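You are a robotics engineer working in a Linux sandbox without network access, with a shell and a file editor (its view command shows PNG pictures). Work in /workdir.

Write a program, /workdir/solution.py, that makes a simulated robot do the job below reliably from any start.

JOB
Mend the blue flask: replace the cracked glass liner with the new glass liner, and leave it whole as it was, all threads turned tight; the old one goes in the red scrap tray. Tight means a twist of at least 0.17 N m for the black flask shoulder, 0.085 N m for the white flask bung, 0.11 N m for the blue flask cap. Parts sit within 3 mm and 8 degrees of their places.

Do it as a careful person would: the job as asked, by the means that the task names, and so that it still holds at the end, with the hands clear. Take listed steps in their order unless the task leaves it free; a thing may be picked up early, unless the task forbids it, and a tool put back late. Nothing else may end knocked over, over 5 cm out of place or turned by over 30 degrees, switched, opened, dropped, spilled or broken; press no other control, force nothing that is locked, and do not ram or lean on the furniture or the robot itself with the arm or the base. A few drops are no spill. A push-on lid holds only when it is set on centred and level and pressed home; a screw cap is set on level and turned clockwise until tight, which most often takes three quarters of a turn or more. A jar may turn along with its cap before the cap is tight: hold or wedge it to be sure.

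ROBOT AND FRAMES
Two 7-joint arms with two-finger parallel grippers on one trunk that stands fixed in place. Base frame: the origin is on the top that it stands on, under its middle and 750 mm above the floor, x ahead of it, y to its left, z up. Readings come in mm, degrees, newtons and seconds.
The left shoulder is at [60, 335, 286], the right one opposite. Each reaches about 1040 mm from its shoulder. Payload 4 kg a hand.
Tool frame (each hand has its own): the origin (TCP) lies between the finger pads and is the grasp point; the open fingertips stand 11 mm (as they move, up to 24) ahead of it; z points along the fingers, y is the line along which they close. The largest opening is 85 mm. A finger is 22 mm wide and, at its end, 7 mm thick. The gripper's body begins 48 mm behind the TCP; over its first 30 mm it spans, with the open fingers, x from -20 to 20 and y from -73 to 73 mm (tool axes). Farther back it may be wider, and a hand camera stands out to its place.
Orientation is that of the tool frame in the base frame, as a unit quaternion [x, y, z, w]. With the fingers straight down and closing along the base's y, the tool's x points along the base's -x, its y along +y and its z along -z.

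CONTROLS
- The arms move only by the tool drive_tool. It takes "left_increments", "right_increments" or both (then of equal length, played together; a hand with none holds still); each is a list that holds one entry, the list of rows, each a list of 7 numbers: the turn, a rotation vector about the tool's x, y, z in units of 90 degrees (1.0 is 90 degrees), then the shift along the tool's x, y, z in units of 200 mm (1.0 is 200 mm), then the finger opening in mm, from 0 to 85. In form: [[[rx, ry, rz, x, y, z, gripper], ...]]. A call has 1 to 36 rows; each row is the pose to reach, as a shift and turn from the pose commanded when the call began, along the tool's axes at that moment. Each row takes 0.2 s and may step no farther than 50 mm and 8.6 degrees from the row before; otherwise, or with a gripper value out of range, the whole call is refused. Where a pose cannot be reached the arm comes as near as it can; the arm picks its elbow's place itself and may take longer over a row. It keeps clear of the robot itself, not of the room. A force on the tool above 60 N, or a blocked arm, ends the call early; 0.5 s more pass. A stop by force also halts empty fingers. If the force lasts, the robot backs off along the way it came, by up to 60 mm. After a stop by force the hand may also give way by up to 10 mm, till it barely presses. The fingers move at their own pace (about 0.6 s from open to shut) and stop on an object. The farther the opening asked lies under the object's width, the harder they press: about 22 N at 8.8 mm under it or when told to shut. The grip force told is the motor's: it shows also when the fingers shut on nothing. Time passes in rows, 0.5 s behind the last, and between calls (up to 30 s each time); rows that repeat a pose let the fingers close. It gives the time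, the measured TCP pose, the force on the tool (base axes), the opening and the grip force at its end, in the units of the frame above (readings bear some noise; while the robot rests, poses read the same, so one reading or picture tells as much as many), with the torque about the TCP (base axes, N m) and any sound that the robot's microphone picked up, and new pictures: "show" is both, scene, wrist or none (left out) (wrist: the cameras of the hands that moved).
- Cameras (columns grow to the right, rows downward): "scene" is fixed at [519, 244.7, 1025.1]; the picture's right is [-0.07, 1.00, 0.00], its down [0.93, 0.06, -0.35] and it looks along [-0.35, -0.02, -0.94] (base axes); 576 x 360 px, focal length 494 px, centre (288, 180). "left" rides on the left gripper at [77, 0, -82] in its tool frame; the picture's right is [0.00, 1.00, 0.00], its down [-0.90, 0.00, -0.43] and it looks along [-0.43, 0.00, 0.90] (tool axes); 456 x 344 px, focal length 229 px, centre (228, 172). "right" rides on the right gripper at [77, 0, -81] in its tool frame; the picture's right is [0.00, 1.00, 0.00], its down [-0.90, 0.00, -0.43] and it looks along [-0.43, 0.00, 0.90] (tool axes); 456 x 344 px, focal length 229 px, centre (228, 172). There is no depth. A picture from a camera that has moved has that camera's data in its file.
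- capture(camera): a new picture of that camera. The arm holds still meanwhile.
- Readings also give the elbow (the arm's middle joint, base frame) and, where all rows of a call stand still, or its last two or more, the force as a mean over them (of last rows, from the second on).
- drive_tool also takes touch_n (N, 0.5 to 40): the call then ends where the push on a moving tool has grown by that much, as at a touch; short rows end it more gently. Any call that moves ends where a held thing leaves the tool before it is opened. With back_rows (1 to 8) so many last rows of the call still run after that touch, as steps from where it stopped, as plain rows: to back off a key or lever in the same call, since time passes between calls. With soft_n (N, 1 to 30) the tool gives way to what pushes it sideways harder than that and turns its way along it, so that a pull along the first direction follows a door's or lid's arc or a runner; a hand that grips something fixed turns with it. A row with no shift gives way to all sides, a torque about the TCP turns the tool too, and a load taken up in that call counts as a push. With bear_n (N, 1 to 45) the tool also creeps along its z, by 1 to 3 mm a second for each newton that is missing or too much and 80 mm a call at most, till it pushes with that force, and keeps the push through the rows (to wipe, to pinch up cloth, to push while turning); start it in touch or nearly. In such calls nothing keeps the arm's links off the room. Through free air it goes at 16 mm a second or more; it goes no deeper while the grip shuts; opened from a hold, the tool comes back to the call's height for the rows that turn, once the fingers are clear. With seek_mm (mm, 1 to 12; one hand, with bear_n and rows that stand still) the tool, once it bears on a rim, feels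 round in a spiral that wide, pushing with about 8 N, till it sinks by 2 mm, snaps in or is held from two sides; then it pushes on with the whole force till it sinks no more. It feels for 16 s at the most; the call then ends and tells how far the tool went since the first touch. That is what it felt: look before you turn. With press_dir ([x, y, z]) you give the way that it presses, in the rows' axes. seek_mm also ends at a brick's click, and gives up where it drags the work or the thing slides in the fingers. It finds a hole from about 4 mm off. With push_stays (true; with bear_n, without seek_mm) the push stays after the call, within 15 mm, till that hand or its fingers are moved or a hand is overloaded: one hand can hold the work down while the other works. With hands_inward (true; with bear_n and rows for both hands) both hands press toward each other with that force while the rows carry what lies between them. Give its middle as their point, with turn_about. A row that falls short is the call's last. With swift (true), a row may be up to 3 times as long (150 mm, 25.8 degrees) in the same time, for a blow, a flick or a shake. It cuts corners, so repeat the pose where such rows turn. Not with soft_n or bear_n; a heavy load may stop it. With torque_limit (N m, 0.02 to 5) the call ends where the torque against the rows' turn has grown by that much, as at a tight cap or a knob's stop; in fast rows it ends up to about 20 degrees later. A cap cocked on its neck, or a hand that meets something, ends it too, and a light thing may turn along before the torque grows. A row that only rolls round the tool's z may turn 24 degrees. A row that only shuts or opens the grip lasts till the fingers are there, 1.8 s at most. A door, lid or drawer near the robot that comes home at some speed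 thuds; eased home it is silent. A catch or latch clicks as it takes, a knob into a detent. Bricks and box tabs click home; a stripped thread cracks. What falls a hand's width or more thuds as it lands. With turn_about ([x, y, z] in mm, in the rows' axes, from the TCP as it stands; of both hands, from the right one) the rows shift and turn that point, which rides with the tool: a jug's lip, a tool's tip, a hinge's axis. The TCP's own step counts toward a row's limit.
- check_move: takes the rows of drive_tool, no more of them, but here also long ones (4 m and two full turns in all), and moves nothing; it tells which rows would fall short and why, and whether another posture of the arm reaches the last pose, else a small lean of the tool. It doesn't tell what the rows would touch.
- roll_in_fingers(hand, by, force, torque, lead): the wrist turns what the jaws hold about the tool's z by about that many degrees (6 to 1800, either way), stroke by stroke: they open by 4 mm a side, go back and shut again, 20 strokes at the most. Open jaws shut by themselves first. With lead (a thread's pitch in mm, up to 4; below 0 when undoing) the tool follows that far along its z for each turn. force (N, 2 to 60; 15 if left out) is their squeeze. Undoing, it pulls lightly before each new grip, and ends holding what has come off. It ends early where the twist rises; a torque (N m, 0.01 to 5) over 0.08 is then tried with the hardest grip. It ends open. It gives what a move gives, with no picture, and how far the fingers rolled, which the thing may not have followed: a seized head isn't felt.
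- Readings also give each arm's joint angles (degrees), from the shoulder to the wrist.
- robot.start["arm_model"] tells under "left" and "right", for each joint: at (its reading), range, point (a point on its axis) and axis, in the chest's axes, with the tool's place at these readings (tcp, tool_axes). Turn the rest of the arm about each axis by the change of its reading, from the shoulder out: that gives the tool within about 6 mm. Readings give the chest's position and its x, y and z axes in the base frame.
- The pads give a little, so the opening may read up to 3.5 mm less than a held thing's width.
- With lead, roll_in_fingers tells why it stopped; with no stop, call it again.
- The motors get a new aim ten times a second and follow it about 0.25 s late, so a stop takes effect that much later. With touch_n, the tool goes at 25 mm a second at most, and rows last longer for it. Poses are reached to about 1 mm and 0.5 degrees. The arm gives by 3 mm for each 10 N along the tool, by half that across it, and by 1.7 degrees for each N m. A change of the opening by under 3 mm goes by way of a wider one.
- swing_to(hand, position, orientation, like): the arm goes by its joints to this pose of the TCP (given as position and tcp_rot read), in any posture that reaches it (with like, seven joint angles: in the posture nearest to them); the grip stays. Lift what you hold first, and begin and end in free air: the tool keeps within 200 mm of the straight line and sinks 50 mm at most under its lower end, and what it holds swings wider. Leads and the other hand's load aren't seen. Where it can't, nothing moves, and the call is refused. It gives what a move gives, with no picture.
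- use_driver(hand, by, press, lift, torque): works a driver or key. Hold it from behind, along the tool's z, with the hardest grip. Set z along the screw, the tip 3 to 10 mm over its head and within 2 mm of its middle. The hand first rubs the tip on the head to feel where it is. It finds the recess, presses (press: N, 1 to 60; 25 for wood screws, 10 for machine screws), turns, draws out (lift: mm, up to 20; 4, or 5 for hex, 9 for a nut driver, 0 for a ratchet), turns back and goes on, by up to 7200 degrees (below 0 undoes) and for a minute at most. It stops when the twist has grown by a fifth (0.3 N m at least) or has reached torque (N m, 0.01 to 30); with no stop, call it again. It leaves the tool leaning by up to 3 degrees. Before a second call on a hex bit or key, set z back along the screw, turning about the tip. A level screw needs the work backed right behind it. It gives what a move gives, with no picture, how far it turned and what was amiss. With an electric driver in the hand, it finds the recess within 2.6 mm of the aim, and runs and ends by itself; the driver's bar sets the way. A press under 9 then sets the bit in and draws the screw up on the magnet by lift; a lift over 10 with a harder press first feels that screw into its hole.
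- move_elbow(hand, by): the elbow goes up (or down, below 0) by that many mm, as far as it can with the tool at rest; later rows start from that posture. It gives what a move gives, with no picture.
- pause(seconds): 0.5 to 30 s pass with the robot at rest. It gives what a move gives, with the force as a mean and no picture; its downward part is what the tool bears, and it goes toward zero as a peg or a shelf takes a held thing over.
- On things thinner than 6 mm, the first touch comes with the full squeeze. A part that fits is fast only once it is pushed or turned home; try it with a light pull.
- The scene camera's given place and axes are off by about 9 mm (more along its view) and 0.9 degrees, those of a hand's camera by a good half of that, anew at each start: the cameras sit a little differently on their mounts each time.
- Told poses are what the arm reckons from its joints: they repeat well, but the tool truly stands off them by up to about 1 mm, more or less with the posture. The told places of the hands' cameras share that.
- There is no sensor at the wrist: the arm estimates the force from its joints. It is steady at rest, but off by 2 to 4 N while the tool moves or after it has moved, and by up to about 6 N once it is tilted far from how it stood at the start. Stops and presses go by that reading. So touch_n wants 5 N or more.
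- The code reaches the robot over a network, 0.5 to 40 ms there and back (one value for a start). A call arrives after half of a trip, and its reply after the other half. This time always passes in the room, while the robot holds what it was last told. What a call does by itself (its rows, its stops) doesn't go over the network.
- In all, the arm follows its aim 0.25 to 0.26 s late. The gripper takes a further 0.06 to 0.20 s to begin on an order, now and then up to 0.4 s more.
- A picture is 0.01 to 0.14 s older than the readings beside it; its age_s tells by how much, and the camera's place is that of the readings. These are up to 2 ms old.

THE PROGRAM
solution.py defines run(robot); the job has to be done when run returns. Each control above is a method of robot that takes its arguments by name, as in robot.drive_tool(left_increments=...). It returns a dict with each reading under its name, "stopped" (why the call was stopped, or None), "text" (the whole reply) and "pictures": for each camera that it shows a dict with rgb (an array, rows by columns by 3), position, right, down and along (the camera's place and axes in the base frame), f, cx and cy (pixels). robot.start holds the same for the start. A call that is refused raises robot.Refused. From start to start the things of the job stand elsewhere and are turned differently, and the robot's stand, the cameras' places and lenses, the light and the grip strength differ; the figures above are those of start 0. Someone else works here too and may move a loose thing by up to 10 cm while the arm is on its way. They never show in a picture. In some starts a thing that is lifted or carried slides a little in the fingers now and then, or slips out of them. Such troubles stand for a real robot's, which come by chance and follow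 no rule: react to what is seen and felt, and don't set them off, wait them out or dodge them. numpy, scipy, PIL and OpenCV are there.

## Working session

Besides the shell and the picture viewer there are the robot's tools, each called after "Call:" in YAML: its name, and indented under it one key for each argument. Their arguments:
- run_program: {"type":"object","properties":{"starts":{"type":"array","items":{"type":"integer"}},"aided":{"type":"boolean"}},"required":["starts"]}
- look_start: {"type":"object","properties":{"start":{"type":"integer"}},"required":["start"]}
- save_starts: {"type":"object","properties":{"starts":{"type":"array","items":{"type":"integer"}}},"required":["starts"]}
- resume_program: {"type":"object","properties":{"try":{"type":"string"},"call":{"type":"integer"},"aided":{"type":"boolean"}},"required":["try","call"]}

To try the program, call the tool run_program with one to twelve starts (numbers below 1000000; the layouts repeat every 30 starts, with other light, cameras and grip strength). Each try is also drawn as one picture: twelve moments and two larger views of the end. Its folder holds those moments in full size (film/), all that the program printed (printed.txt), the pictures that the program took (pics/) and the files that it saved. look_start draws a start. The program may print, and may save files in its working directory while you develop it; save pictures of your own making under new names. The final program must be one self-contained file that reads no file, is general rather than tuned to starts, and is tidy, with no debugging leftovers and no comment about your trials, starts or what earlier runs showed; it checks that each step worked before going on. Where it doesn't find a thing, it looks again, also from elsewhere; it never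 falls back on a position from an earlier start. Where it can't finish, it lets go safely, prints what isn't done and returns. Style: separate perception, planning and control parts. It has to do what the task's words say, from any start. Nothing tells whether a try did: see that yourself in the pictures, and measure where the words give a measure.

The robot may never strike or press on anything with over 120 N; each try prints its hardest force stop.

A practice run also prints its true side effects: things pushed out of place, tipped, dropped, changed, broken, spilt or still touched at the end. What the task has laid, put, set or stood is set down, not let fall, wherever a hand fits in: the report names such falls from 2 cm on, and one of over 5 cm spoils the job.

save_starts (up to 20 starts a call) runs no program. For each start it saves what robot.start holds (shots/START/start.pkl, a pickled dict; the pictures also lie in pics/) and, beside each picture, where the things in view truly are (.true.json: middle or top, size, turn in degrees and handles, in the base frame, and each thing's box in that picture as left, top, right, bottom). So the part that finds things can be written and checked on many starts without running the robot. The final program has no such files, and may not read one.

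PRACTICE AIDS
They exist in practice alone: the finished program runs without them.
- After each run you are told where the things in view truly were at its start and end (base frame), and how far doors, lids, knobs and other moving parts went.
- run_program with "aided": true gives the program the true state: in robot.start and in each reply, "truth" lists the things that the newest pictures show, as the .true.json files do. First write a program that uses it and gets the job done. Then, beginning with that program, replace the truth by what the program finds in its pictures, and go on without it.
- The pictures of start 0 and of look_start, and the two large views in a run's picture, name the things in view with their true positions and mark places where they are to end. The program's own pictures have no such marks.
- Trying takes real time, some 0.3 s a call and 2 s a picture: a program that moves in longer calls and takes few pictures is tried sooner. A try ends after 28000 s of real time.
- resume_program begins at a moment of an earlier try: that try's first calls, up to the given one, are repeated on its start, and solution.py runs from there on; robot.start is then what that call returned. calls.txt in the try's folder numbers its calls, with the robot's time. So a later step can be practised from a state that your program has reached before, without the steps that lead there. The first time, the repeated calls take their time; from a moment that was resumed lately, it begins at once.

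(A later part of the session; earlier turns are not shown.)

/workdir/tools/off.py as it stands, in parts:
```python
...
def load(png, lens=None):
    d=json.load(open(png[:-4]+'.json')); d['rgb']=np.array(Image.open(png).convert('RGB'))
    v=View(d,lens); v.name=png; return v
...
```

```bash
cd /workdir && cat src/f_job.py
```

```text
# ----------------------------------------------------------------------------
# The job
# ----------------------------------------------------------------------------

THREAD_TURN, THREAD_RISE = 540.0, 5.0
# Fingers that shut on the cap at this height can then bear on the shoulder's ledge.
# A hard push there keeps the case from turning along in its holder.
CAP_GRIP, HARD_PUSH, LIGHT_PUSH = TOP.seat + TOP.hang, 40.0, 7.0
SHOULDER_GRIP = 159.5
TIGHT_TWIST = 0.28
# Offsets at which a part that catches on an edge is tried again, the nearest first.
HOPS = [radius * heading(angle + 30.0 * (radius == 2.3))
        for radius in (1.3, 2.3, 3.0) for angle in (0, 180, 60, 240, 120, 300)]
# The way of the buffer ring across the neck, along and across the hand's yaw: its far
# side rests on the rim while the gripped side dips, catches the neck and centres it.
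HOOKING = [(0, 3), (0, 1.5), (0, 0), (-1, -1), (1, -1.5), (-1, -2), (1, -2.5), (0, -3), (0, -3)]
FINGERTIPS = 23.0       # how far the nearly shut fingers reach beyond the TCP


class Job:
    """The steps of the repair."""

    def __init__(self, robot):
        self.link = Link(robot)
        self.planner = Planner(robot.start)
        self.scout = Scout(self.link, self.planner)
        self.turner = self.tight_height = None

    def steps(self):
        return [("find the things", self.prepare),
                ("take the top off", self.remove_top),
                ("take the upper rings off", self.remove_seals),
                ("take the buffer ring off", self.remove_buffer),
                ("put the cracked liner in the scrap tray", self.scrap_old_liner),
                ("put the new liner in", self.insert_new_liner),
                ("put the buffer ring back", self.refit_buffer),
                ("put the upper rings back", self.refit_seals),
                ("put the top back", self.refit_top),
                ("screw the top tight", self.tighten_top)]

    def prepare(self):
        self.scout.survey()
        self.turner = self.planner.turner(self.at_flask(TOP, SHOULDER_GRIP, CAP_GRIP + THREAD_RISE))
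        for load in (TOP, SEALS, BUFFER):
            self.scout.find_parking(self.turner, load)

    # -- moves that the steps share

    def at_flask(self, load, *heights):
        return Stand(self.planner.place_of(FLASK), heights, span_of(load), (FLASK,))

    def on_bench(self, load, name):
        return Stand(self.planner.place_of(name), (load.hang, load.hang + 90.0), span_of(load), (name,))

    def flask_reaches(self, top):
        self.planner.things[FLASK] = flask_posts(self.planner.place_of(FLASK), top)

    def axis(self, hand):
        return self.scout.flask_axis[hand.side]

    def on_axis(self, hand, z):
        return hand.over(self.axis(hand), z)

    def over_flask(self, hand, load, lean=0.0, yaw=None):
        """Bring a hand over the flask's axis."""
        height = height_to_carry(hand.load)
        if yaw is None:
            yaw = self.planner.yaw_at(hand.side, self.at_flask(load, load.seat + load.hang - 5.0, 215.0), lean)
        hand.travel(Pose(at(self.axis(hand), height), yaw, lean), height)

    def reach_down(self, hand, z):
        """Sink the open fingers along the flask's axis."""
        hand.go(self.on_axis(hand, 215.0))
        if hand.lower(z, 5.0) is not None:
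            raise Failure("the fingers do not pass over the flask")
        hand.settle(1.0)

    def set_down(self, hand, load, name, floor=0.0):
        """Stand a load on the place that is kept for it."""
        stand, lean, z = self.on_bench(load, name), hand.pose.lean, load.hang + floor
        yaw = self.planner.yaw_at(hand.side, stand, lean)
        hand.travel(Pose(at(stand.xy, z + 50.0), yaw, lean), height_to_carry(load), (name,))
        hand.lower(z - 5.0, 4.0, z)
        hand.grip(load.opening)
        hand.rise(CRUISE)

    def hover(self, hand, load, lean):
        """Bring the open fingers over a load; gives its exact place, or None if it has gone."""
        stand = self.on_bench(load, load.name)
        xy, yaw = stand.xy, self.planner.yaw_at(hand.side, stand, lean)
        hand.grip(span_of(load))
        sighted = None if load.drum else self.scout.sight_mouth(hand, xy, LINER_HEIGHT)
        hand.travel(Pose(at(xy, CRUISE), yaw, lean), CRUISE)
        for reach, z in ((14.0, CRUISE), (8.0, height_of(load) + 45.0)):
            hand.go(Pose(at(xy, z), yaw, lean), 2.5)
            xy = locate_load(hand.look(), load, xy, reach)
            if xy is None:
                return None
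        print("DBG hover", load.name, xy.round(1), sighted)
        return sighted if sighted is not None and distance(sighted, xy) < 5.0 else xy

    def pick_up(self, hand, load, xy):
        """Grip a load from the hover over it, and lift it; tells whether that worked."""
        self.planner.things[load.name] = posts_of(load, xy)
        if load.aside:
            hand.grip(load.opening)
        hand.go(hand.over(xy + rotated((0.0, load.aside), hand.pose.yaw), height_of(load) + 35.0))
        if hand.lower(load.hang, 5.0) is not None:
            return False
        hand.settle(0.8)
        if not hand.take(load, xy):
            return False
        hand.rise(load.hang + 30.0, 10.0)
        del self.planner.things[load.name]
        return True

    def fetch(self, load):
        """Pick a load up from the bench and bring it over the flask; gives the hand."""
        sides = sorted(self.scout.flask_axis, key=lambda side: side != self.turner)
        measured = set()
        for _ in range(6):
            side, lean = self.planner.carrier(sides, load, self.on_bench(load, load.name), self.at_flask(
                load, load.seat + load.hang, CASE.top + load.hang + 15.0))
            hand = self.scout.hand(side)
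            if load in (BUFFER_BY_WALL, SEALS) and side not in measured:
                self.scout.measure_neck(hand)
                measured.add(side)
                print("DBG neck", self.axis(hand).round(1))
            xy = self.hover(hand, load, lean)
            if xy is not None and self.pick_up(hand, load, xy):
                self.over_flask(hand, load, lean)
                return hand
            hand.grip(span_of(load))
            hand.rise(CRUISE)
            if xy is None:
                self.scout.find_again(hand, load)
        raise Failure(f"{load.name} cannot be gripped")

    def insert(self, hand, begin, seated, play):
        """Lower the load into its seat; where its edge catches, try a little to each side."""
        for hop in [np.zeros(2)] + HOPS:
            hand.go(hand.over(self.axis(hand) + hop, begin), 0.8, 5.0)
            met = hand.lower(seated - 5.0, 4.0, seated)
            print("DBG insert", hop.round(1), met)
            if met is None or met < seated + play:
                return
            begin = met + 5.0
            hand.rise(begin, 5.0)
        raise Failure(f"{hand.load.name} does not go home")

    def press_home(self, hand, ring, opening, turn):
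        """Push a ring down the neck with the fingertips; tells whether it is then at its height."""
        stand = self.at_flask(SEALS, SEALS.seat + SEALS.hang)
        yaw = self.planner.yaw_at(hand.side, stand)
        yaw += max((turn, -turn), key=lambda by: self.planner.grade(hand.side, stand, yaw + by))
        home = ring.top + FINGERTIPS
        hand.grip(opening)
        self.over_flask(hand, SEALS, yaw=yaw)
        hand.go(self.on_axis(hand, 205.0), 0.7)
        met = hand.lower(home - 5.0, 3.0, home, touch=10.0)
        print("DBG press", ring.colour, met, home)
        hand.rise(215.0, 12.0)
        hand.grip(SEALS.opening)
        return met is None or met < home + 1.5

    # -- the thread

    def stroke(self):
        return self.planner.stroke(self.turner, self.at_flask(TOP, SHOULDER_GRIP, CAP_GRIP + THREAD_RISE))

    def regrip(self, hand, yaw, z):
        """Take the top anew, at another yaw and height."""
        hand.let_go(TOP.opening)
        hand.roll(yaw)
        hand.go(self.on_axis(hand, z)._replace(yaw=yaw))
        hand.grip(SHUT)

    def bear_on_ledge(self, hand, yaw):
        """Hold the cap and push on the shoulder's ledge; gives the height of the TCP there."""
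        for _ in range(3):
            self.regrip(hand, yaw, CAP_GRIP + 2.0)
            hand.bear(HARD_PUSH)
            if hand.reading("grip_width") < 2.0 * CAP.radius + 2.0 and hand.point[2] > SHOULDER_GRIP + 2.0:
                return hand.point[2]
        raise Failure("the fingertips find no hold on the shoulder")

    def unscrew(self, hand):
        """Break the shoulder's thread loose and run it out."""
        low, high = self.stroke()
        height = self.bear_on_ledge(hand, low)
        self.tight_height = self.tight_height or height
        turned = (height - self.tight_height) / THREAD_RISE * THREAD_TURN + min(high - low, 90.0)
        hand.twist(min(high - low, 90.0), HARD_PUSH)
        while turned < THREAD_TURN + 140.0:
            self.regrip(hand, low, SHOULDER_GRIP + THREAD_RISE * min(turned / THREAD_TURN, 1.0))
            hand.twist(high - low, LIGHT_PUSH)
            turned += high - low

    # -- taking apart

    def remove_top(self):
        hand = self.scout.hand(self.turner)
        hand.grip(TOP.opening)
        self.over_flask(hand, TOP, yaw=self.stroke()[0])
        self.reach_down(hand, CAP_GRIP + 2.0)
        loose = CAP_GRIP + THREAD_RISE
        for _ in range(3):
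            self.unscrew(hand)
            self.regrip(hand, sum(self.stroke()) / 2, loose)
            if not hand.take(TOP):
                raise Failure("the top cannot be gripped")
            hand.rise(loose + 50.0, 6.0)
            hand.rise(loose + 90.0)
            view = hand.look()
            if any(ring_seated(view, ring, self.axis(hand)) for ring in (CENTRING_RING, BUFFER_RING)):
                break
            hand.lower(loose - THREAD_RISE - 2.0, 4.0)
        else:
            raise Failure("the top does not come off")
        self.flask_reaches(LIP_SEAL.top)
        self.set_down(hand, TOP, TOP.name)

    def remove_seals(self):
        hand = self.scout.hand(self.turner)
        hand.grip(SEALS.opening)
        self.over_flask(hand, SEALS)
        self.reach_down(hand, SEALS.seat + SEALS.hang)
        if not hand.take(SEALS):
            raise Failure("the upper rings cannot be gripped")
        hand.rise(215.0, 8.0)
        hand.look()
        self.set_down(hand, SEALS, SEALS.name)

    def remove_buffer(self):
        hand = self.scout.hand(self.turner)
        hand.grip(46.0)
        self.over_flask(hand, BUFFER)
        for _ in range(4):
            self.reach_down(hand, 159.5)
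            hand.grip(34.5)
            hand.move([self.on_axis(hand, 178.0)], 10.0)
            for z in (191.0, 194.0, 197.0):
                hand.move([self.on_axis(hand, z)] * 2)
                if hand.take(BUFFER) or hand.reading("grip_width") < BUFFER.widths[0]:
                    break
                hand.grip(34.5)
            if hand.load:
                break
            hand.grip(46.0)
        else:
            raise Failure("the buffer ring does not come off")
        hand.rise(215.0, 12.0)
        hand.look()
        self.set_down(hand, BUFFER, BUFFER.name)

    def scrap_old_liner(self):
        load = OLD_LINER
        side, lean = self.planner.carrier(
            list(self.scout.flask_axis), load, self.at_flask(load, load.seat + load.hang, 240.0, HOIST),
            self.on_bench(load, TRAY))
        hand = self.scout.hand(side)
        hand.grip(load.opening)
        self.over_flask(hand, load, lean)
        self.reach_down(hand, load.seat + load.hang)
        if not hand.take(load):
            raise Failure("the cracked liner cannot be gripped")
        hand.rise(HOIST, 12.0)
        self.flask_reaches(CASE.top)
        self.set_down(hand, load, TRAY, TRAY_FLOOR)
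        hand.look()

    # -- putting together

    def insert_new_liner(self):
        load = NEW_LINER
        hand = self.fetch(load)
        hand.look()
        self.insert(hand, CASE.top + load.hang + 10.0, load.seat + load.hang, 12.0)
        hand.grip(load.opening)
        self.flask_reaches(LIP_SEAL.top)
        hand.rise(215.0)

    def refit_buffer(self):
        hand = self.fetch(BUFFER_BY_WALL)
        way = [self.axis(hand) + rotated(offset, hand.pose.yaw) for offset in HOOKING]
        rim = NECK_TOP + FINGERTIPS + 1.0
        hand.go(hand.over(way[0], rim + 7.0), 0.7)
        hand.look()
        met = hand.lower(rim - 3.0, 2.0, rim, touch=6.0)
        print("DBG hook", met)
        hand.move([hand.over(xy, np.clip(met or 0.0, rim - 0.7, rim + 0.7) + 0.7) for xy in way], 2.0)
        hand.look()
        hand.grip(16.0)
        hand.rise(215.0, 12.0)
        hand.grip(BUFFER.opening)
        for turn in (0.0, 60.0, 30.0, None):
            if ring_seated(hand.look(), BUFFER_RING, self.axis(hand)):
                return
            if turn is not None:
                self.scout.measure_neck(hand)
                self.press_home(hand, BUFFER_RING, 36.5, turn)
        raise Failure("the buffer ring does not slide down the neck")

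    def refit_seals(self):
        seated = SEALS.seat + SEALS.hang
        for _ in range(5):
            hand = self.fetch(SEALS)
            hand.go(self.on_axis(hand, NECK_TOP + SEALS.hang + 3.5), 0.5)
            hand.look()
            met = hand.lower(seated - 5.0, 2.0, seated)
            print("DBG seals", met)
            if met is None or met < seated + 2.5:
                break
            hand.rise(215.0, 6.0)
            self.scout.find_parking(hand.side, SEALS)
            self.set_down(hand, SEALS, SEALS.name)
        else:
            raise Failure("the upper rings do not go on the neck")
        hand.grip(SEALS.opening)
        hand.rise(215.0)
        hand.look()
        if not any(self.press_home(hand, LIP_SEAL, 27.0, turn) for turn in (0.0, 60.0, 30.0)):
            raise Failure("the lip seal does not sit down on the neck")
        view = hand.look()
        print("DBG rings", [bool(ring_seated(view, ring, self.axis(hand))) for ring in (BUFFER_RING, CENTRING_RING, LIP_SEAL)])

    def refit_top(self):
        hand = self.fetch(TOP)
        self.insert(hand, LIP_SEAL.top + TOP.hang + 8.0, CAP_GRIP + THREAD_RISE, 3.0)
        hand.grip(TOP.opening)
        hand.look()
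        self.flask_reaches(CAP.top + THREAD_RISE)

    def tighten_top(self):
        hand = self.scout.hand(self.turner)
        low, high = self.stroke()
        turned = 0.0
        while turned < THREAD_TURN - 250.0:
            self.regrip(hand, high, CAP_GRIP + THREAD_RISE * (1.0 - turned / THREAD_TURN))
            hand.twist(low - high, LIGHT_PUSH)
            turned += high - low
        for _ in range(8):
            height = self.bear_on_ledge(hand, high)
            stopped = hand.twist(low - high, HARD_PUSH, 8.0, torque_limit=TIGHT_TWIST)
            turned += high - hand.pose.yaw
            print("DBG tighten", height, self.tight_height, turned, stopped, hand.reading("wrist_torque"))
            if stopped and high - hand.pose.yaw < 15.0:
                break
        hand.let_go(TOP.opening)
        hand.rise(CRUISE)
        hand.look()
        hand.rest()
        self.link.look("scene")


def run(robot):
    job = Job(robot)
    for name, step in job.steps():
        try:
            step()
        except Failure as failure:
            print("FAILED", name, failure)
            return
```

```bash
cd /workdir && cat exp/lib.py; echo -------; cat exp/e14.py; echo ------; cat tools/log.py; echo -----; cat tools/mkres.py; echo ----; cat tools/mk.sh tools/mkexp.sh tools/q.sh tools/p.sh; ls; ls tries 2>/dev/null | tail -30
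```

```text
_quiet = [False]
def mkhand(robot, side, opening):
    link = Link(robot); planner = Planner(robot.start if 'arm_model' in robot.start else ARM0)
    hand = Hand(link, planner, side); hand.opening = opening
    return hand
def tr(hand, key):
    for t in hand.link.readings['truth']:
        if key in t['name']: return t
def to(hand, xy, z, step=5.0, **k):
    return hand.move([hand.pose._replace(point=at(xy, z))], step, **k)
def exact(hand, xy, z, tol=0.35):
    to(hand, xy, z, 20.0)
    for k in range(8):
        if distance(hand.point[:2], xy) < tol and abs(hand.point[2]-z) < 0.7: break
        hand.aim = hand.point, hand.aim[1]
        to(hand, xy, z)
    return k
def spiral(hand, xy, z0, z1, r, turns, per=8):
    n = int(turns*per)
    hand.move([hand.pose._replace(point=at(xy + r*min(1,(k+1)/3)*heading(360.0*k/per), z0+(z1-z0)*(k+1)/n)) for k in range(n)] + [hand.pose._replace(point=at(xy, z1))], 40.0)
PARK = Pose(np.array([216.5, 817.0, 25.0]), -58.0); OFF = 16.8
def green_off(hand, axis):
    hand.grip(46.0); to(hand, axis, 205.0, 20.0)
    to(hand, axis, 159.5, touch_n=7.0)
    hand.grip(34.5); to(hand, axis, 178.0, 10.0); hand.move([hand.pose._replace(point=at(axis, 191.0))]*2); hand.grip(SHUT)
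    for z in (194.0, 197.0):
        if hand.reading('grip_width') > 30: print('RESULT again', z); hand.grip(34.5); to(hand, axis, z); hand.grip(SHUT)
    if not hand.holds(BUFFER): print('RESULT not held'); return False
    hand.move([Pose(at(axis, 215.0), -110.0), Pose(at(PARK.point, 215.0), PARK.yaw), Pose(at(PARK.point, 40.0), PARK.yaw)])
    to(hand, PARK.point[:2], 28.0); hand.grip(50.0)
    return True
def green_wall(hand, axis, z=28.5):
    to(hand, PARK.point[:2], 45.0, 20.0); hand.grip(22.0); hand.look(); ring = np.array(tr(hand,'green')['centre'][:2])
    Y = hand.axes[:2, 1]
    to(hand, ring + OFF*Y, 45.0, 20.0); to(hand, ring + OFF*Y, z, touch_n=7.0); hand.grip(SHUT)
    hand.move([Pose(at(hand.pose.point, 215.0), PARK.yaw), Pose(at(axis, 215.0), -110.0)])
def st(hand, *keys):
    return ' '.join(f"{k}:{[int(v) for v in tr(hand,k)['centre']]}t{tr(hand,k)['tilt']}" if tr(hand,k) else k+':-' for k in keys).replace(', ', ',')
def green_inside(hand, axis, opening, z=28.5):
    hand.move([Pose(at(hand.pose.point, max(60.0, hand.pose.point[2])), hand.pose.yaw), Pose(at(PARK.point, max(60.0, hand.pose.point[2])), PARK.yaw), Pose(at(PARK.point, 45.0), PARK.yaw)])
    hand.grip(3.0); hand.look(); ring = np.array(tr(hand,'green')['centre'][:2])
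    to(hand, ring, 40.0, 20.0); to(hand, ring, z, touch_n=7.0); hand.grip(opening); w = hand.reading('grip_width'), hand.point
    hand.move([Pose(at(hand.pose.point, 215.0), PARK.yaw), Pose(at(axis, 215.0), -110.0)])
    return w
def green_park(hand, z=28.5):
    hand.move([Pose(at(hand.pose.point, 215.0), hand.pose.yaw), Pose(at(PARK.point, 215.0), PARK.yaw), Pose(at(PARK.point, 40.0), PARK.yaw)])
    to(hand, PARK.point[:2], z); hand.grip(3.0)
def uncock(hand, axis):
    g = tr(hand,'green'); d = np.array(g['centre'][:2]) - axis; d /= np.linalg.norm(d)
    yaw = -110 + (bearing(d) + 90 + 110 + 90) % 180 - 90
    hand.grip(22.0)
    hand.move([Pose(at(axis - 12*d, 210.0), yaw)]); s = to(hand, axis - 12*d, 190.8, 3.0, touch_n=6.0); hand.grip(SHUT); w = hand.reading('grip_width')
    to(hand, axis - 12*d, 215.0); hand.look(); print('RESULT uncock', d.round(2), s, w, st(hand,'green'))
    if tr(hand,'green')['centre'][2] < 180: return False
    hand.move([Pose(at(PARK.point - at(17*d,0), 215.0), yaw), Pose(at(PARK.point - at(17*d,0), 45.0), yaw)]); to(hand, hand.pose.point[:2], 27.0, touch_n=6.0); hand.grip(22.0)
    return True
-------
def run(robot):
    hand = mkhand(robot, 'left', 56.0); axis = np.array([175.1, 648.4])
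    hand.pose = Pose(hand.point, PARK.yaw)
    for r, a in ((0,0),(1.0,0),(1.0,90),(1.3,180),(1.3,270),(1.6,45),(1.6,225),(2.0,90),(2.0,0),(2.0,270),(2.0,180)):
        w = green_inside(hand, axis, 15.5, 29.0); hand.look(); held = st(hand,'green')
        if tr(hand,'green')['centre'][2] < 100: print('RESULT not held', w); continue
        X, Y = hand.axes[:2, 0], hand.axes[:2, 1]
        xy = axis + r*(heading(a)[0]*X + heading(a)[1]*Y)
        to(hand, xy, 197.0); 
        s = to(hand, xy, 184.0, 2.0, touch_n=6.0); q = hand.point
        hand.look(); info = st(hand,'green'); e = q[:2]-axis
        hand.grip(9.0); to(hand, hand.point[:2], 210.0); hand.look(); g = tr(hand,'green')
        print('RESULT', w[0], w[1][2], held, 'xy', np.round([e@X, e@Y],1), q[2], info, '->', st(hand,'green','new'))
        if g['centre'][2] > 150 and g['tilt'] > 15:
            if not uncock(hand, axis): break
        elif not green_off(hand, axis): break
------


_call = Link.call
_n = [0]
def _tr(r):
    out = []
    for t in r.get('truth') or []:
        if 'centre' in t and any(k in t['name'] for k in ('liner','ring','seal','flask cap','shoulder','case','bung','scrap')):
            w = t['name'].split(); k = w[0] if w[-1] in ('liner', 'ring', 'seal') else w[-1]
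            out.append(f"{k}:{[int(v) for v in t['centre']]}y{t['yaw']:.0f}t{t['tilt']}".replace(' ', ''))
    return ' '.join(out)
def logged(self, name, **kw):
    r = _call(self, name, **kw); _n[0] += 1
    if name == 'capture':
        print(f"#{_n[0]} look {kw['camera']} {_tr(r)}"); return r
    side = kw.get('hand') or ('left' if 'left_increments' in kw else 'right')
    n = len(kw.get(side+'_increments',[[]])[0])
    opts = {k: v for k, v in kw.items() if 'increments' not in k and k != 'hand'}
    A = Rotation.from_quat(r[side+'_tcp_rot']).as_matrix()
    keys = ('time','left_','right_','chest','pictures','stopped')
    extra = ' | '.join(l[:110] for l in r['text'].splitlines() if not l.startswith(keys) and 'joints allow' not in l)
    print(f"#{_n[0]} [{r['time']:.1f}] {name[:5] if name!='drive_tool' else ''}{side[0]} n={n} {opts or ''} p={r[side+'_position']} yaw={bearing(A[:,1])-90:.0f} tilt={math.degrees(math.acos(min(1,-A[2,2]))):.1f} F={r[side+'_wrist_force']} w={r[side+'_grip_width']} {'STOP '+r['stopped'].split('): ')[-1][:40] if r['stopped'] else ''} {extra}")
    return r
Link.call = logged
import pickle as _pk
def _save(job, k):
    sc = job.scout
    st = dict(things={n: [tuple(p) for p in g] for n, g in job.planner.things.items()}, clutter=job.planner.clutter.astype(np.float32),
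              axis=sc.flask_axis, job={a: v for a, v in vars(job).items() if a not in ('link', 'planner', 'scout')},
              hands={s: dict(err=h.lens.error, opening=h.opening, at_rest=h.at_rest, aim=h.aim, pose=tuple(h.pose)) for s, h in sc.hands.items()}, call=_n[0])
    _pk.dump(st, open(f'state{k}.pkl', 'wb'))
_steps = Job.steps
FIRST = 0
def _steps_logged(job):
    def wrap(k, name, f):
        def g():
            _save(job, k); print('STEP', k, name, 'after call', _n[0]); return f()
        return g
    return [(name, wrap(k, name, f)) for k, (name, f) in enumerate(_steps(job))][FIRST:]
Job.steps = _steps_logged
-----
"""mkres.py RUN START STEP : solution that goes on from a saved step; prints the call to resume from"""
import sys,pickle,base64,zlib,subprocess
run,start,k=sys.argv[1:4]
raw=open(f'/workdir/runs/{run}_start{start}/state{k}.pkl','rb').read()
subprocess.run(['/workdir/tools/mk.sh','tools/log.py'])
open('/workdir/solution.py','a').write(f'''
import base64 as _b, zlib as _z
_st = _pk.loads(_z.decompress(_b.b64decode({base64.b64encode(zlib.compress(raw))!r})))
FIRST = {k}; _n[0] = _st['call']
_init = Job.__init__
def _resumed(job, robot):
    _init(job, robot)
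    job.planner.things = {{n: [Post(*p) for p in g] for n, g in _st['things'].items()}}
    job.planner.clutter = _st['clutter'].astype(float); job.scout.flask_axis = _st['axis']; vars(job).update(_st['job'])
    job.scout.map_clutter = lambda: None; job.scout.overview = [None]
    for s, d in _st['hands'].items():
        h = job.scout.hands[s]; h.lens.error, h.opening, h.at_rest, h.aim, h.pose = d['err'], d['opening'], d['at_rest'], d['aim'], Pose(*d['pose'])
Job.__init__ = _resumed
''' + (open(sys.argv[4]).read() if len(sys.argv)>4 else ''))
print('resume at call', pickle.loads(raw)['call'])
----
#!/bin/sh
cd /workdir
(cat src/a_base.py src/b_perception.py; echo; echo; cat src/c_planning.py; echo; echo; cat src/d_control.py src/e_search.py src/f_job.py) > solution.py
for f in "$@"; do cat $f >> solution.py; done
python -c "import ast;ast.parse(open('solution.py').read())" && wc -l solution.py
#!/bin/sh
# mkexp.sh expfile start : solution = src + log + arm model + experiment
cd /workdir
tools/mk.sh tools/log.py >/dev/null
python - "$2" >> solution.py <<'P'
import pickle,sys
s=pickle.load(open(f'/workdir/shots/{int(sys.argv[1])%30}/start.pkl','rb'))
import numpy as np
def pl(o):
    if isinstance(o,dict): return {k:pl(v) for k,v in o.items()}
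    if isinstance(o,(list,tuple,np.ndarray)): return [pl(v) for v in o]
    return o.item() if hasattr(o,'item') else o
print('ARM0 =',pl({'arm_model':s['arm_model'],'chest position':s['chest position']}))
P
cat $1 >> solution.py
#!/bin/sh
# q.sh run start : log with only the wanted truths (env K = regex of names to keep)
python - "$1" "$2" "${3:-0}" "${4:-99999}" <<'P'
import re,sys,os
keep=os.environ.get('K','green|cracked|case'); n=0
for l in open(f'/workdir/runs/{sys.argv[1]}_start{sys.argv[2]}/printed.txt'):
    l=l.rstrip()
    if l.startswith('#'): n=int(l.split()[0][1:])
    if not int(sys.argv[3])<=n<=int(sys.argv[4]): continue
    if ' look ' in l: w=l.split(); l=' '.join(w[:3]+[x for x in w[3:] if re.match(keep,x)])
    l=re.sub(r'STOP the force on the tool changed by as much','TOUCH',l); l=re.sub(r' tilt=0\.\d','',l); l=l.replace("{'touch_n': ","t").replace("{'bear_n': ","b").replace('.0}','').replace(', ',',')
    print(re.sub(r'  +',' ',l)[:int(os.environ.get('W',170))])
P
#!/bin/sh
# p.sh run start [from [to]]
sed -e 's/ *\(left\|right\) joints allow a turn about the tool.s z of:/ Z/' -e 's/stopped in row/row/' -e 's/(\(left\|right\) hand): //' -e 's/drive //' /workdir/runs/$1_start$2/printed.txt | awk -v a=${3:-0} -v b=${4:-99999} '{ if (substr($1,1,1)=="#") n=substr($1,2)+0; if (n>=a && n<=b) print }' | cut -c1-${W:-200}
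exp
pics
runs
shots
solution.py
src
src_bak1
start0
tools
view
```

```bash
cd /workdir && ls runs | tail -30; K='green|new|cracked' tools/q.sh 051 8 | cut -c1-150 | head -150
```

```text
031_start20
032_start0
032_start20
033_start0
033_start22
033_start8
034_start0
034_start22
034_start8
035_start0
035_start22
035_start8
036_start8
037_start8
038_start8
039_start8
040_start8
041_start8
042_start8
043_start8
044_start8
045_start8
046_start8
047_start0
048_start0
048_start22
048_start8
049_start8
050_start8
051_start8
#1 [271.7] l n=3 p=[216.5,818.1,45.8] yaw=-58 F=[-1.1,0.8,1.2] w=56.5
#2 [272.8] l n=1 p=[216.5,817.9,45.0] yaw=-58 F=[-1.3,1.8,0.7] w=2.1
#3 look left new:[175,649,91]y160t0 green:[216,818,5]y158t0 cracked:[266,359,79]y3t0
#4 [273.5] l n=1 p=[216.2,818.0,40.4] yaw=-58 F=[0.2,1.6,2.4] w=2.1
#5 [274.6] l n=3 t7 p=[216.1,818.3,29.2] yaw=-58 F=[-0.8,1.1,2.4] w=2.1
#6 [275.6] l n=1 p=[216.1,818.4,29.2] yaw=-58 F=[-0.7,1.1,2.3] w=14.1
#7 [278.5] l n=12 p=[175.9,648.6,216.0] yaw=-110 F=[-1.3,1.8,1.0] w=14.1
#8 look left new:[175,649,91]y160t0 green:[176,649,192]y110t1 cracked:[266,359,79]y3t0
#9 [279.8] l n=4 p=[176.0,648.8,197.6] yaw=-110 F=[-1.7,1.9,2.7] w=14.1
#10 [281.6] l n=7 t6 p=[175.9,649.6,190.7] yaw=-110 F=[-1.4,1.5,2.1] w=14.5 TOUCH
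#11 look left new:[175,649,91]y160t0 green:[176,650,166]y111t7 cracked:[266,359,79]y3t0
#12 [283.0] l n=1 p=[175.3,648.7,190.7] yaw=-110 F=[-1.0,1.7,2.0] w=8.4
#13 [284.3] l n=4 p=[175.1,648.4,210.4] yaw=-110 F=[-2.1,0.8,-0.9] w=8.4
#14 look left new:[175,649,91]y160t0 green:[175,649,160]y110t8 cracked:[266,359,79]y3t0
RESULT 14.1 29.2 green:[176,649,192]t1 xy [1.4 0.3] 190.7 green:[176,650,166]t7 -> green:[175,649,160]t8 new:[175,649,91]t0
#15 [285.5] l n=1 p=[175.1,648.4,210.4] yaw=-110 F=[-1.5,0.8,-1.1] w=46.4
#16 [286.2] l n=1 p=[174.4,647.9,205.2] yaw=-110 F=[-1.8,2.3,2.0] w=46.4
#17 [288.7] l n=10 t7 p=[175.2,647.7,159.8] yaw=-110 F=[-0.2,1.7,2.9] w=46.4
#18 [289.8] l n=1 p=[174.7,647.8,160.4] yaw=-110 F=[-2.2,1.7,4.3] w=39.9
#19 [291.1] l n=2 p=[175.0,647.5,178.2] yaw=-110 F=[-1.4,1.6,-1.5] w=34.0 STOP the held thing left the tool; the comman
#20 [292.6] l n=2 p=[174.5,648.1,191.0] yaw=-110 F=[-1.5,0.7,-1.2] w=34.9
#21 [293.9] l n=1 p=[174.4,648.3,191.3] yaw=-110 F=[-2.1,0.4,1.6] w=18.1
#22 [297.0] l n=13 p=[216.7,816.8,39.6] yaw=-58 F=[0.0,0.9,1.7] w=18.5
#23 [298.1] l n=3 p=[216.2,816.8,27.9] yaw=-58 F=[-1.3,0.8,3.0] w=18.5
#24 [299.2] l n=1 p=[216.2,816.7,27.8] yaw=-58 F=[-1.7,0.8,3.6] w=50.4
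#25 [300.3] l n=3 p=[216.6,816.9,44.5] yaw=-58 F=[-3.0,2.2,2.1] w=50.4
#26 [301.4] l n=1 p=[216.6,816.9,44.5] yaw=-58 F=[-2.1,1.9,2.1] w=2.1
#27 look left new:[176,649,91]y163t0 green:[215,819,5]y165t0 cracked:[266,359,79]y3t0
#28 [302.2] l n=1 p=[215.1,818.4,39.5] yaw=-58 F=[-1.1,2.1,3.5] w=2.1
#29 [303.3] l n=3 t7 p=[214.7,818.8,28.9] yaw=-58 F=[-1.0,2.3,3.4] w=2.1
#30 [304.2] l n=1 p=[214.7,818.9,28.9] yaw=-58 F=[-1.6,2.2,3.1] w=15.1
#31 [307.1] l n=12 p=[175.2,648.2,215.4] yaw=-110 F=[-2.2,2.3,1.7] w=15.1
#32 look left new:[176,649,91]y163t0 green:[175,648,191]y113t1 cracked:[266,359,79]y3t0
#33 [308.4] l n=4 p=[175.5,648.6,196.8] yaw=-110 F=[-0.3,2.4,1.9] w=15.1
#34 [310.3] l n=7 t6 p=[176.0,649.5,190.0] yaw=-110 F=[-0.7,1.9,2.6] w=15.1 TOUCH
#35 look left new:[176,649,91]y163t0 green:[175,649,166]y113t0 cracked:[266,359,79]y3t0
#36 [311.7] l n=1 p=[175.7,649.4,190.5] yaw=-110 F=[0.5,0.7,3.5] w=10.1
#37 [313.2] l n=5 p=[175.4,649.5,210.2] yaw=-110 F=[-1.2,0.3,1.0] w=9.7
#38 look left new:[176,649,91]y163t0 green:[176,650,143]y110t0 cracked:[266,359,79]y3t0
RESULT 15.1 28.9 green:[175,648,191]t1 xy [1.3 0.5] 190.0 green:[175,649,166]t0 -> green:[176,650,143]t0 new:[176,649,91]t0
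#39 [314.4] l n=1 p=[174.7,648.5,209.9] yaw=-110 F=[-1.0,1.3,0.2] w=45.6
#40 [315.1] l n=1 p=[174.5,648.3,204.7] yaw=-110 F=[0.4,1.5,2.2] w=45.6
#41 [317.6] l n=10 t7 p=[174.3,648.5,158.5] yaw=-110 F=[-1.4,1.5,2.7] w=45.6
#42 [318.5] l n=1 p=[174.7,648.5,160.2] yaw=-110 F=[-1.6,2.0,4.4] w=39.7
#43 [319.4] l n=2 p=[174.3,648.2,177.9] yaw=-110 F=[-1.4,1.7,-0.1] w=39.7
#44 [320.3] l n=2 p=[174.5,648.1,190.5] yaw=-110 F=[0.1,0.9,-0.7] w=37.6
#45 [321.2] l n=1 p=[174.5,648.1,190.1] yaw=-110 F=[0.1,1.0,-0.6] w=37.2
RESULT again 194.0
#46 [322.4] l n=1 p=[174.6,648.1,190.8] yaw=-110 F=[-0.6,0.3,-0.9] w=37.6
#47 [323.1] l n=1 p=[174.7,648.2,193.6] yaw=-110 F=[-0.6,0.4,-2.2] w=37.2
#48 [324.6] l n=1 p=[174.7,648.2,193.2] yaw=-110 F=[0.4,1.6,0.5] w=37.2
RESULT again 197.0
#49 [325.8] l n=1 p=[174.8,648.2,194.0] yaw=-110 F=[-0.3,1.6,2.0] w=34.0
#50 [326.5] l n=1 p=[174.8,648.3,194.6] yaw=-110 F=[0.2,1.6,1.5] w=34.4 STOP the held thing left the tool; the comman
#51 [327.4] l n=1 p=[174.5,648.5,195.7] yaw=-110 F=[-0.9,1.0,3.2] w=18.1
#52 [330.5] l n=13 p=[215.7,817.5,39.5] yaw=-58 F=[-0.2,0.4,1.6] w=18.1
#53 [331.6] l n=3 p=[216.2,817.3,30.2] yaw=-58 F=[-0.9,0.6,6.8] w=18.1
#54 [333.1] l n=1 p=[216.1,817.4,30.1] yaw=-58 F=[-0.4,1.6,1.4] w=50.4
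#55 [334.2] l n=3 p=[216.2,817.4,44.7] yaw=-58 F=[-0.7,1.9,1.3] w=50.4
#56 [335.5] l n=1 p=[216.1,817.4,44.3] yaw=-58 F=[-1.7,1.4,1.5] w=4.0
#57 look left new:[176,649,91]y169t0 green:[214,819,5]y166t0 cracked:[266,359,79]y3t0
#58 [336.3] l n=1 p=[213.9,819.2,39.2] yaw=-58 F=[-1.3,1.4,1.1] w=4.0
#59 [337.4] l n=3 t7 p=[213.8,818.7,28.6] yaw=-58 F=[-1.6,0.9,2.1] w=4.0
#60 [338.5] l n=1 p=[213.9,818.8,28.6] yaw=-58 F=[-1.4,1.1,2.4] w=15.1
#61 [341.4] l n=12 p=[175.0,647.7,215.3] yaw=-110 F=[-1.8,2.8,-0.7] w=15.1
#62 look left new:[176,649,91]y169t0 green:[175,648,192]y115t0 cracked:[266,359,79]y3t0
#63 [342.8] l n=4 p=[175.7,647.6,196.5] yaw=-110 F=[-0.8,1.0,2.3] w=15.1
#64 [344.5] l n=7 t6 p=[175.8,648.1,190.0] yaw=-110 F=[-1.2,2.3,2.3] w=15.1 TOUCH
#65 look left new:[176,649,91]y169t0 green:[176,648,166]y115t0 cracked:[266,359,79]y3t0
#66 [345.9] l n=1 p=[176.3,648.1,190.2] yaw=-110 F=[-1.1,0.2,4.4] w=9.7
#67 [347.4] l n=5 p=[175.9,647.9,209.4] yaw=-110 F=[-0.9,1.4,0.3] w=9.7
#68 look left new:[176,649,91]y169t0 green:[176,648,143]y112t0 cracked:[266,359,79]y3t0
RESULT 15.1 28.6 green:[175,648,192]t0 xy [-0. 0.8] 190.0 green:[176,648,166]t0 -> green:[176,648,143]t0 new:[176,649,91]t0
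#69 [348.6] l n=1 p=[176.0,648.0,209.3] yaw=-110 F=[-1.0,2.0,1.1] w=46.4
#70 [349.3] l n=1 p=[175.0,648.3,205.3] yaw=-110 F=[-0.3,1.6,1.6] w=46.4
#71 [351.8] l n=10 t7 p=[174.8,648.2,159.3] yaw=-110 F=[-1.3,2.0,2.5] w=46.4
#72 [352.7] l n=1 p=[175.1,648.5,160.3] yaw=-110 F=[-1.0,1.2,3.7] w=39.7
#73 [353.6] l n=2 p=[175.1,647.7,178.0] yaw=-110 F=[-1.8,1.4,-0.4] w=39.7
#74 [354.5] l n=2 p=[175.2,648.0,190.9] yaw=-110 F=[-1.2,1.3,-0.8] w=33.2
#75 [355.8] l n=1 p=[175.1,648.5,191.8] yaw=-110 F=[-1.9,1.1,0.6] w=18.1
#76 [358.9] l n=13 p=[216.8,816.6,39.7] yaw=-58 F=[-2.2,1.0,0.4] w=18.1
#77 [360.1] l n=3 p=[217.3,816.5,27.0] yaw=-58 F=[-1.8,0.7,1.2] w=18.1
#78 [361.2] l n=1 p=[217.2,816.5,27.1] yaw=-58 F=[-1.5,1.0,1.5] w=50.4
#79 [362.3] l n=3 p=[216.6,816.8,44.2] yaw=-58 F=[-1.8,0.5,0.7] w=50.4
#80 [363.6] l n=1 p=[216.9,816.6,44.4] yaw=-58 F=[-1.7,0.6,0.1] w=2.1
#81 look left new:[176,649,91]y171t0 green:[217,817,5]y167t0 cracked:[266,359,79]y3t0
#82 [364.3] l n=1 p=[217.4,815.6,38.7] yaw=-58 F=[-1.8,1.9,1.9] w=2.1
#83 [365.4] l n=3 t7 p=[217.6,816.5,28.1] yaw=-58 F=[-0.4,0.4,1.3] w=2.1
#84 [366.4] l n=1 p=[217.7,816.7,28.3] yaw=-58 F=[-0.5,1.2,1.2] w=14.5
#85 [369.3] l n=12 p=[175.4,647.4,214.6] yaw=-110 F=[-0.3,2.9,0.7] w=14.5
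#86 look left new:[176,649,91]y171t0 green:[175,648,191]y116t1 cracked:[266,359,79]y3t0
#87 [370.6] l n=4 p=[173.9,646.7,196.9] yaw=-110 F=[-0.4,2.8,0.5] w=14.5
#88 [372.1] l n=7 t6 p=[174.5,647.1,192.4] yaw=-110 F=[-0.8,2.1,1.0] w=14.1 TOUCH
#89 look left new:[176,649,91]y171t0 green:[174,648,169]y116t3 cracked:[266,359,79]y3t0
#90 [373.5] l n=1 p=[174.5,647.1,192.4] yaw=-110 F=[-1.4,2.3,0.9] w=8.4
#91 [374.8] l n=4 p=[174.8,646.8,210.0] yaw=-110 F=[-1.1,0.9,-0.3] w=8.4
#92 look left new:[176,649,91]y171t0 green:[175,648,164]y118t24 cracked:[266,359,79]y3t0
RESULT 14.5 28.3 green:[175,648,191]t1 xy [-1.4 -0.1] 192.4 green:[174,648,169]t3 -> green:[175,648,164]t24 new:[176,649,91]t0
#93 [375.8] l n=1 p=[174.8,646.8,209.9] yaw=-110 F=[-0.5,0.6,-0.5] w=22.5
#94 [378.5] l n=11 p=[178.2,659.8,210.3] yaw=-194 F=[-1.5,0.3,0.9] w=22.5
#95 [380.4] l n=7 t6 p=[178.5,659.9,190.7] yaw=-194 F=[-2.0,0.6,2.6] w=22.5
#96 [381.3] l n=1 p=[178.6,660.1,191.0] yaw=-194 F=[-2.4,2.1,3.4] w=5.7
#97 [382.8] l n=5 p=[178.5,659.9,215.1] yaw=-194 F=[-1.0,1.7,-0.8] w=5.7
#98 look left new:[175,650,91]y172t0 green:[174,644,196]y120t3 cracked:[266,359,79]y3t0
RESULT uncock [-0.24 -0.97] None 5.7 green:[174,644,196]t3
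#99 [385.5] l n=10 p=[221.1,832.5,43.9] yaw=-194 F=[-1.5,2.1,0.5] w=5.7
#100 [386.8] l n=4 t6 p=[220.0,832.7,26.0] yaw=-194 F=[-0.3,1.5,1.5] w=5.7
#101 [387.9] l n=1 p=[220.1,832.7,26.0] yaw=-194 F=[-0.9,1.8,0.9] w=22.1
#102 [392.4] l n=20 p=[216.1,815.9,44.0] yaw=-58 F=[-2.5,2.1,2.4] w=22.1
#103 [393.4] l n=1 p=[216.7,816.3,44.1] yaw=-58 F=[-1.1,2.4,1.7] w=2.1
#104 look left new:[175,650,91]y172t0 green:[216,817,5]y120t0 cracked:[266,359,79]y3t0
#105 [394.1] l n=1 p=[215.6,816.0,39.4] yaw=-58 F=[-0.9,1.9,1.9] w=2.1
#106 [395.2] l n=3 t7 p=[216.6,816.1,27.8] yaw=-58 F=[0.3,2.1,1.5] w=2.1
#107 [396.1] l n=1 p=[215.8,816.9,28.8] yaw=-58 F=[-0.8,1.5,2.0] w=15.1
#108 [399.0] l n=12 p=[175.4,648.3,214.8] yaw=-110 F=[-0.9,1.9,1.3] w=15.1
#109 look left new:[175,650,91]y172t0 green:[175,649,191]y68t0 cracked:[266,359,79]y3t0
#110 [400.4] l n=4 p=[174.4,649.1,197.2] yaw=-110 F=[-0.9,1.3,1.7] w=15.1
#111 [402.0] l n=7 t6 p=[174.2,649.1,191.1] yaw=-110 F=[-0.1,1.6,0.5] w=15.1 TOUCH
#112 look left new:[175,650,91]y172t0 green:[174,649,168]y68t3 cracked:[266,359,79]y3t0
#113 [403.4] l n=1 p=[174.2,649.2,191.1] yaw=-110 F=[-0.5,1.8,0.7] w=9.2
#114 [404.8] l n=4 p=[174.5,649.2,210.3] yaw=-110 F=[-0.5,0.5,0.2] w=9.2
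#115 look left new:[175,650,91]y172t0 green:[175,650,143]y70t0 cracked:[266,359,79]y3t0
RESULT 15.1 28.8 green:[175,649,191]t0 xy [ 0.3 -1.1] 191.1 green:[174,649,168]t3 -> green:[175,650,143]t0 new:[175,650,91]t0
#116 [405.9] l n=1 p=[174.5,649.2,210.3] yaw=-110 F=[-0.2,0.3,0.4] w=46.4
#117 [406.6] l n=1 p=[174.8,648.3,205.3] yaw=-110 F=[-2.5,1.1,1.4] w=46.4
#118 [409.1] l n=10 t7 p=[174.8,648.2,159.7] yaw=-110 F=[-1.2,1.2,1.2] w=46.4
#119 [410.7] l n=1 p=[174.8,648.2,159.9] yaw=-110 F=[-1.5,0.8,0.9] w=40.3
#120 [411.6] l n=2 p=[174.7,648.1,177.9] yaw=-110 F=[-1.9,0.7,-0.3] w=40.3
#121 [412.6] l n=2 p=[174.7,648.4,191.4] yaw=-110 F=[-0.9,1.9,-1.7] w=38.4
#122 [414.2] l n=1 p=[174.7,648.3,191.5] yaw=-110 F=[-0.6,1.8,-1.4] w=37.2
RESULT again 194.0
#123 [415.4] l n=1 p=[174.7,648.3,190.5] yaw=-110 F=[-0.6,1.6,0.2] w=38.0
#124 [416.1] l n=1 p=[174.4,648.0,193.5] yaw=-110 F=[-1.0,1.9,-0.6] w=38.4
#125 [417.5] l n=1 p=[174.4,648.0,193.8] yaw=-110 F=[-0.1,1.2,-2.0] w=38.4
RESULT again 197.0
#126 [418.7] l n=1 p=[174.4,648.0,193.4] yaw=-110 F=[-0.1,0.5,-0.9] w=38.4
#127 [419.4] l n=1 p=[175.1,648.7,197.2] yaw=-110 F=[-0.7,0.5,-0.4] w=38.0
#128 [420.3] l n=1 p=[174.4,648.1,196.8] yaw=-110 F=[-0.9,1.3,-0.2] w=36.8
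RESULT not held
```

```bash
cd /workdir && ls exp; grep -n "grip(3[3-9]" exp/*.py src_bak1/*.py | head -30; grep -h "grip_width\|w=3[3-9]" runs/0[0-3]*/printed.txt | grep -o "p=\[[^]]*\].*w=3[0-9.]*" | awk '{print}' | head -5; grep -l "green" runs/*/printed.txt | head -50
```

```text
cur.py
e1.py
e10.py
e11.py
e12.py
e13.py
e14.py
e2.py
e3.py
e4.py
e5.py
e6.py
e7.py
e8.py
e9.py
lib.py
exp/cur.py:25:    hand.grip(34.5); to(hand, axis, 178.0, 10.0); hand.move([hand.pose._replace(point=at(axis, 191.0))]*2); hand.grip(SHUT)
exp/cur.py:27:        if hand.reading('grip_width') > 30: print('RESULT again', z); hand.grip(34.5); to(hand, axis, z); hand.grip(SHUT)
exp/e3.py:5:        hand.grip(34.5); to(hand, axis, 178.0, 10.0); hand.move([hand.pose._replace(point=at(axis, 191.0))]*2); hand.grip(SHUT)
exp/e3.py:14:            hand.grip(38.5); hand.look()
exp/e4.py:16:        hand.grip(34.5); to(hand, axis, 178.0, 10.0); hand.move([hand.pose._replace(point=at(axis, 191.0))]*2); hand.grip(SHUT)
exp/e6.py:21:        hand.grip(34.5); to(hand, axis, 178.0, 10.0); hand.move([hand.pose._replace(point=at(axis, 191.0))]*2); hand.grip(SHUT)
exp/lib.py:25:    hand.grip(34.5); to(hand, axis, 178.0, 10.0); hand.move([hand.pose._replace(point=at(axis, 191.0))]*2); hand.grip(SHUT)
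exp/lib.py:27:        if hand.reading('grip_width') > 30: print('RESULT again', z); hand.grip(34.5); to(hand, axis, z); hand.grip(SHUT)
src_bak1/f_job.py:187:            hand.grip(34.5)
p=[175.8, -50.7, 195.6] yaw=-139.8 F=[0.7, -0.9, 10.1] T=[-0.26, 0.18, 0.09] w=38.0
p=[175.5, -51.3, 196.9] yaw=19.9 F=[2.0, -2.5, 11.7] T=[-0.14, 0.32, 0.14] w=38.0
p=[174.9, -51.3, 197.4] yaw=20.0 F=[2.7, -1.9, -0.8] T=[-0.09, 0.09, 0.02] w=38.0
p=[175.4, -51.3, 199.2] yaw=-139.7 F=[2.6, -1.3, 1.4] T=[-0.17, 0.19, -0.02] w=37.6
p=[175.2, -51.2, 200.8] yaw=20.4 F=[2.3, 0.8, 1.0] T=[0.07, 0.31, 0.05] w=37.6
runs/011_start9/printed.txt
runs/012_start9/printed.txt
runs/016_start22/printed.txt
runs/017_start22/printed.txt
runs/018_start22/printed.txt
runs/019_start22/printed.txt
runs/020_start22/printed.txt
runs/021_start22/printed.txt
runs/022_start22/printed.txt
runs/023_start22/printed.txt
runs/024_start22/printed.txt
runs/025_start22/printed.txt
runs/026_start22/printed.txt
runs/027_start22/printed.txt
runs/028_start22/printed.txt
runs/035_start0/printed.txt
runs/035_start22/printed.txt
runs/035_start8/printed.txt
runs/036_start8/printed.txt
runs/037_start8/printed.txt
runs/038_start8/printed.txt
runs/039_start8/printed.txt
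runs/040_start8/printed.txt
runs/041_start8/printed.txt
runs/042_start8/printed.txt
runs/043_start8/printed.txt
runs/044_start8/printed.txt
runs/045_start8/printed.txt
runs/046_start8/printed.txt
runs/048_start0/printed.txt
runs/048_start22/printed.txt
runs/048_start8/printed.txt
runs/049_start8/printed.txt
runs/050_start8/printed.txt
runs/051_start8/printed.txt
```

```bash
cd /workdir && python - <<'P'
import json,glob
t=json.load(open(glob.glob('shots/8/pics/*scene*.true.json')[0]))
for x in (t if isinstance(t,list) else t.get('things',t)):
    print(x)
P
ls runs/051_start8 runs/051_start8/pics | head -40
```

```text
{'name': 'new glass liner', 'centre': [58.0, 685.0, 75.0], 'size': [53.0, 53.0, 150.0], 'yaw': 60.0, 'tilt': 0, 'foot_top_z': [0.0, 150.0], 'box': [384, 213, 410, 260]}
{'name': 'black flask shoulder', 'centre': [175.0, 650.0, 146.0], 'size': [64.0, 64.0, 52.0], 'yaw': 90.0, 'tilt': 0, 'foot_top_z': [120.0, 173.0], 'box': [343, 231, 370, 251]}
{'name': 'blue flask cap', 'centre': [175.0, 650.0, 171.0], 'size': [60.0, 60.0, 48.0], 'yaw': 90.0, 'tilt': 0, 'foot_top_z': [147.0, 195.0], 'box': [345, 212, 371, 243]}
{'name': 'scrap tray', 'top': [270.0, 355.0, 4.0], 'size': [194.0, 134.0], 'yaw': 115.0}
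{'name': 'address label', 'centre': [144.0, 120.0, 75.0], 'size': [60.0, 85.0, 0.0], 'yaw': 90.0, 'tilt': 0, 'foot_top_z': [74.0, 76.0], 'box': [229, 125, 262, 146]}
{'name': 'brown mailer right inner wall', 'centre': [233.0, -19.0, 2.0], 'handles': [[233.0, 8.0, 2.0]], 'moves': 'turns', 'axis': [1.0, 0.0, 0.0], 'pivot': [233.0, -54.0, 2.0], 'now': 0.0, 'shut_open': [90.0, 0.0], 'box': [181, 129, 221, 154]}
{'name': 'brown mailer right front ear', 'centre': [329.0, -107.0, 2.0], 'handles': [[325.0, -86.0, 2.0]], 'moves': 'turns', 'axis': [1.0, 0.0, 0.0], 'pivot': [331.0, -135.0, 2.0], 'now': -0.0, 'shut_open': [90.0, 0.0], 'box': [150, 131, 175, 146]}
{'name': 'brown mailer right wall top', 'centre': [233.0, -57.0, 2.0], 'moves': 'turns', 'axis': [1.0, 0.0, 0.0], 'pivot': [233.0, -61.0, 2.0], 'now': 0.0, 'shut_open': [90.0, 0.0], 'box': [180, 128, 211, 143]}
{'name': 'brown mailer right outer wall', 'centre': [233.0, -96.0, 2.0], 'moves': 'turns', 'axis': [1.0, 0.0, 0.0], 'pivot': [233.0, -132.0, 2.0], 'now': 0.0, 'shut_open': [90.0, 0.0], 'box': [169, 117, 211, 143]}
{'name': 'label feeder', 'centre': [104.0, 120.0, 38.0], 'size': [120.0, 118.0, 75.0], 'yaw': 90.0, 'tilt': 0, 'foot_top_z': [0.0, 75.0], 'box': [232, 114, 283, 164]}
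{'name': 'blue flask case', 'centre': [175.0, 650.0, 69.0], 'size': [60.0, 60.0, 122.0], 'yaw': 90.0, 'tilt': 0, 'foot_top_z': [8.0, 130.0], 'box': [341, 242, 368, 270]}
{'name': 'brown mailer front wall', 'centre': [330.0, -230.0, 2.0], 'moves': 'turns', 'axis': [0.0, -1.0, 0.0], 'pivot': [294.0, -230.0, 2.0], 'now': 0.0, 'shut_open': [90.0, 0.0], 'box': [125, 103, 168, 140]}
{'name': 'flask leaflet', 'centre': [-104.0, 533.0, 133.0], 'size': [420.0, 193.0, 265.0], 'yaw': 89.0, 'tilt': 0, 'foot_top_z': [0.0, 265.0], 'box': [327, 79, 490, 255]}
{'name': 'brown mailer right back ear', 'centre': [137.0, -107.0, 2.0], 'handles': [[141.0, -86.0, 2.0]], 'moves': 'turns', 'axis': [1.0, 0.0, 0.0], 'pivot': [135.0, -135.0, 2.0], 'now': 0.0, 'shut_open': [90.0, 0.0], 'box': [201, 109, 222, 124]}
{'name': 'brown mailer', 'centre': [233.0, -230.0, 2.0], 'size': [196.0, 123.0, 3.0], 'yaw': 90.0, 'tilt': 0, 'foot_top_z': [0.0, 3.0], 'box': [143, 90, 200, 131]}
runs/051_start8:
calls.txt
film
film.png
pics
printed.txt
solution.py

runs/051_start8/pics:
177_left.json
177_left.png
182_left.json
182_left.png
185_left.json
185_left.png
189_left.json
189_left.png
203_left.json
203_left.png
208_left.json
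208_left.png
211_left.json
211_left.png
214_left.json
214_left.png
235_left.json
235_left.png
240_left.json
240_left.png
243_left.json
243_left.png
246_left.json
246_left.png
260_left.json
260_left.png
266_left.json
266_left.png
269_left.json
269_left.png
272_left.json
```

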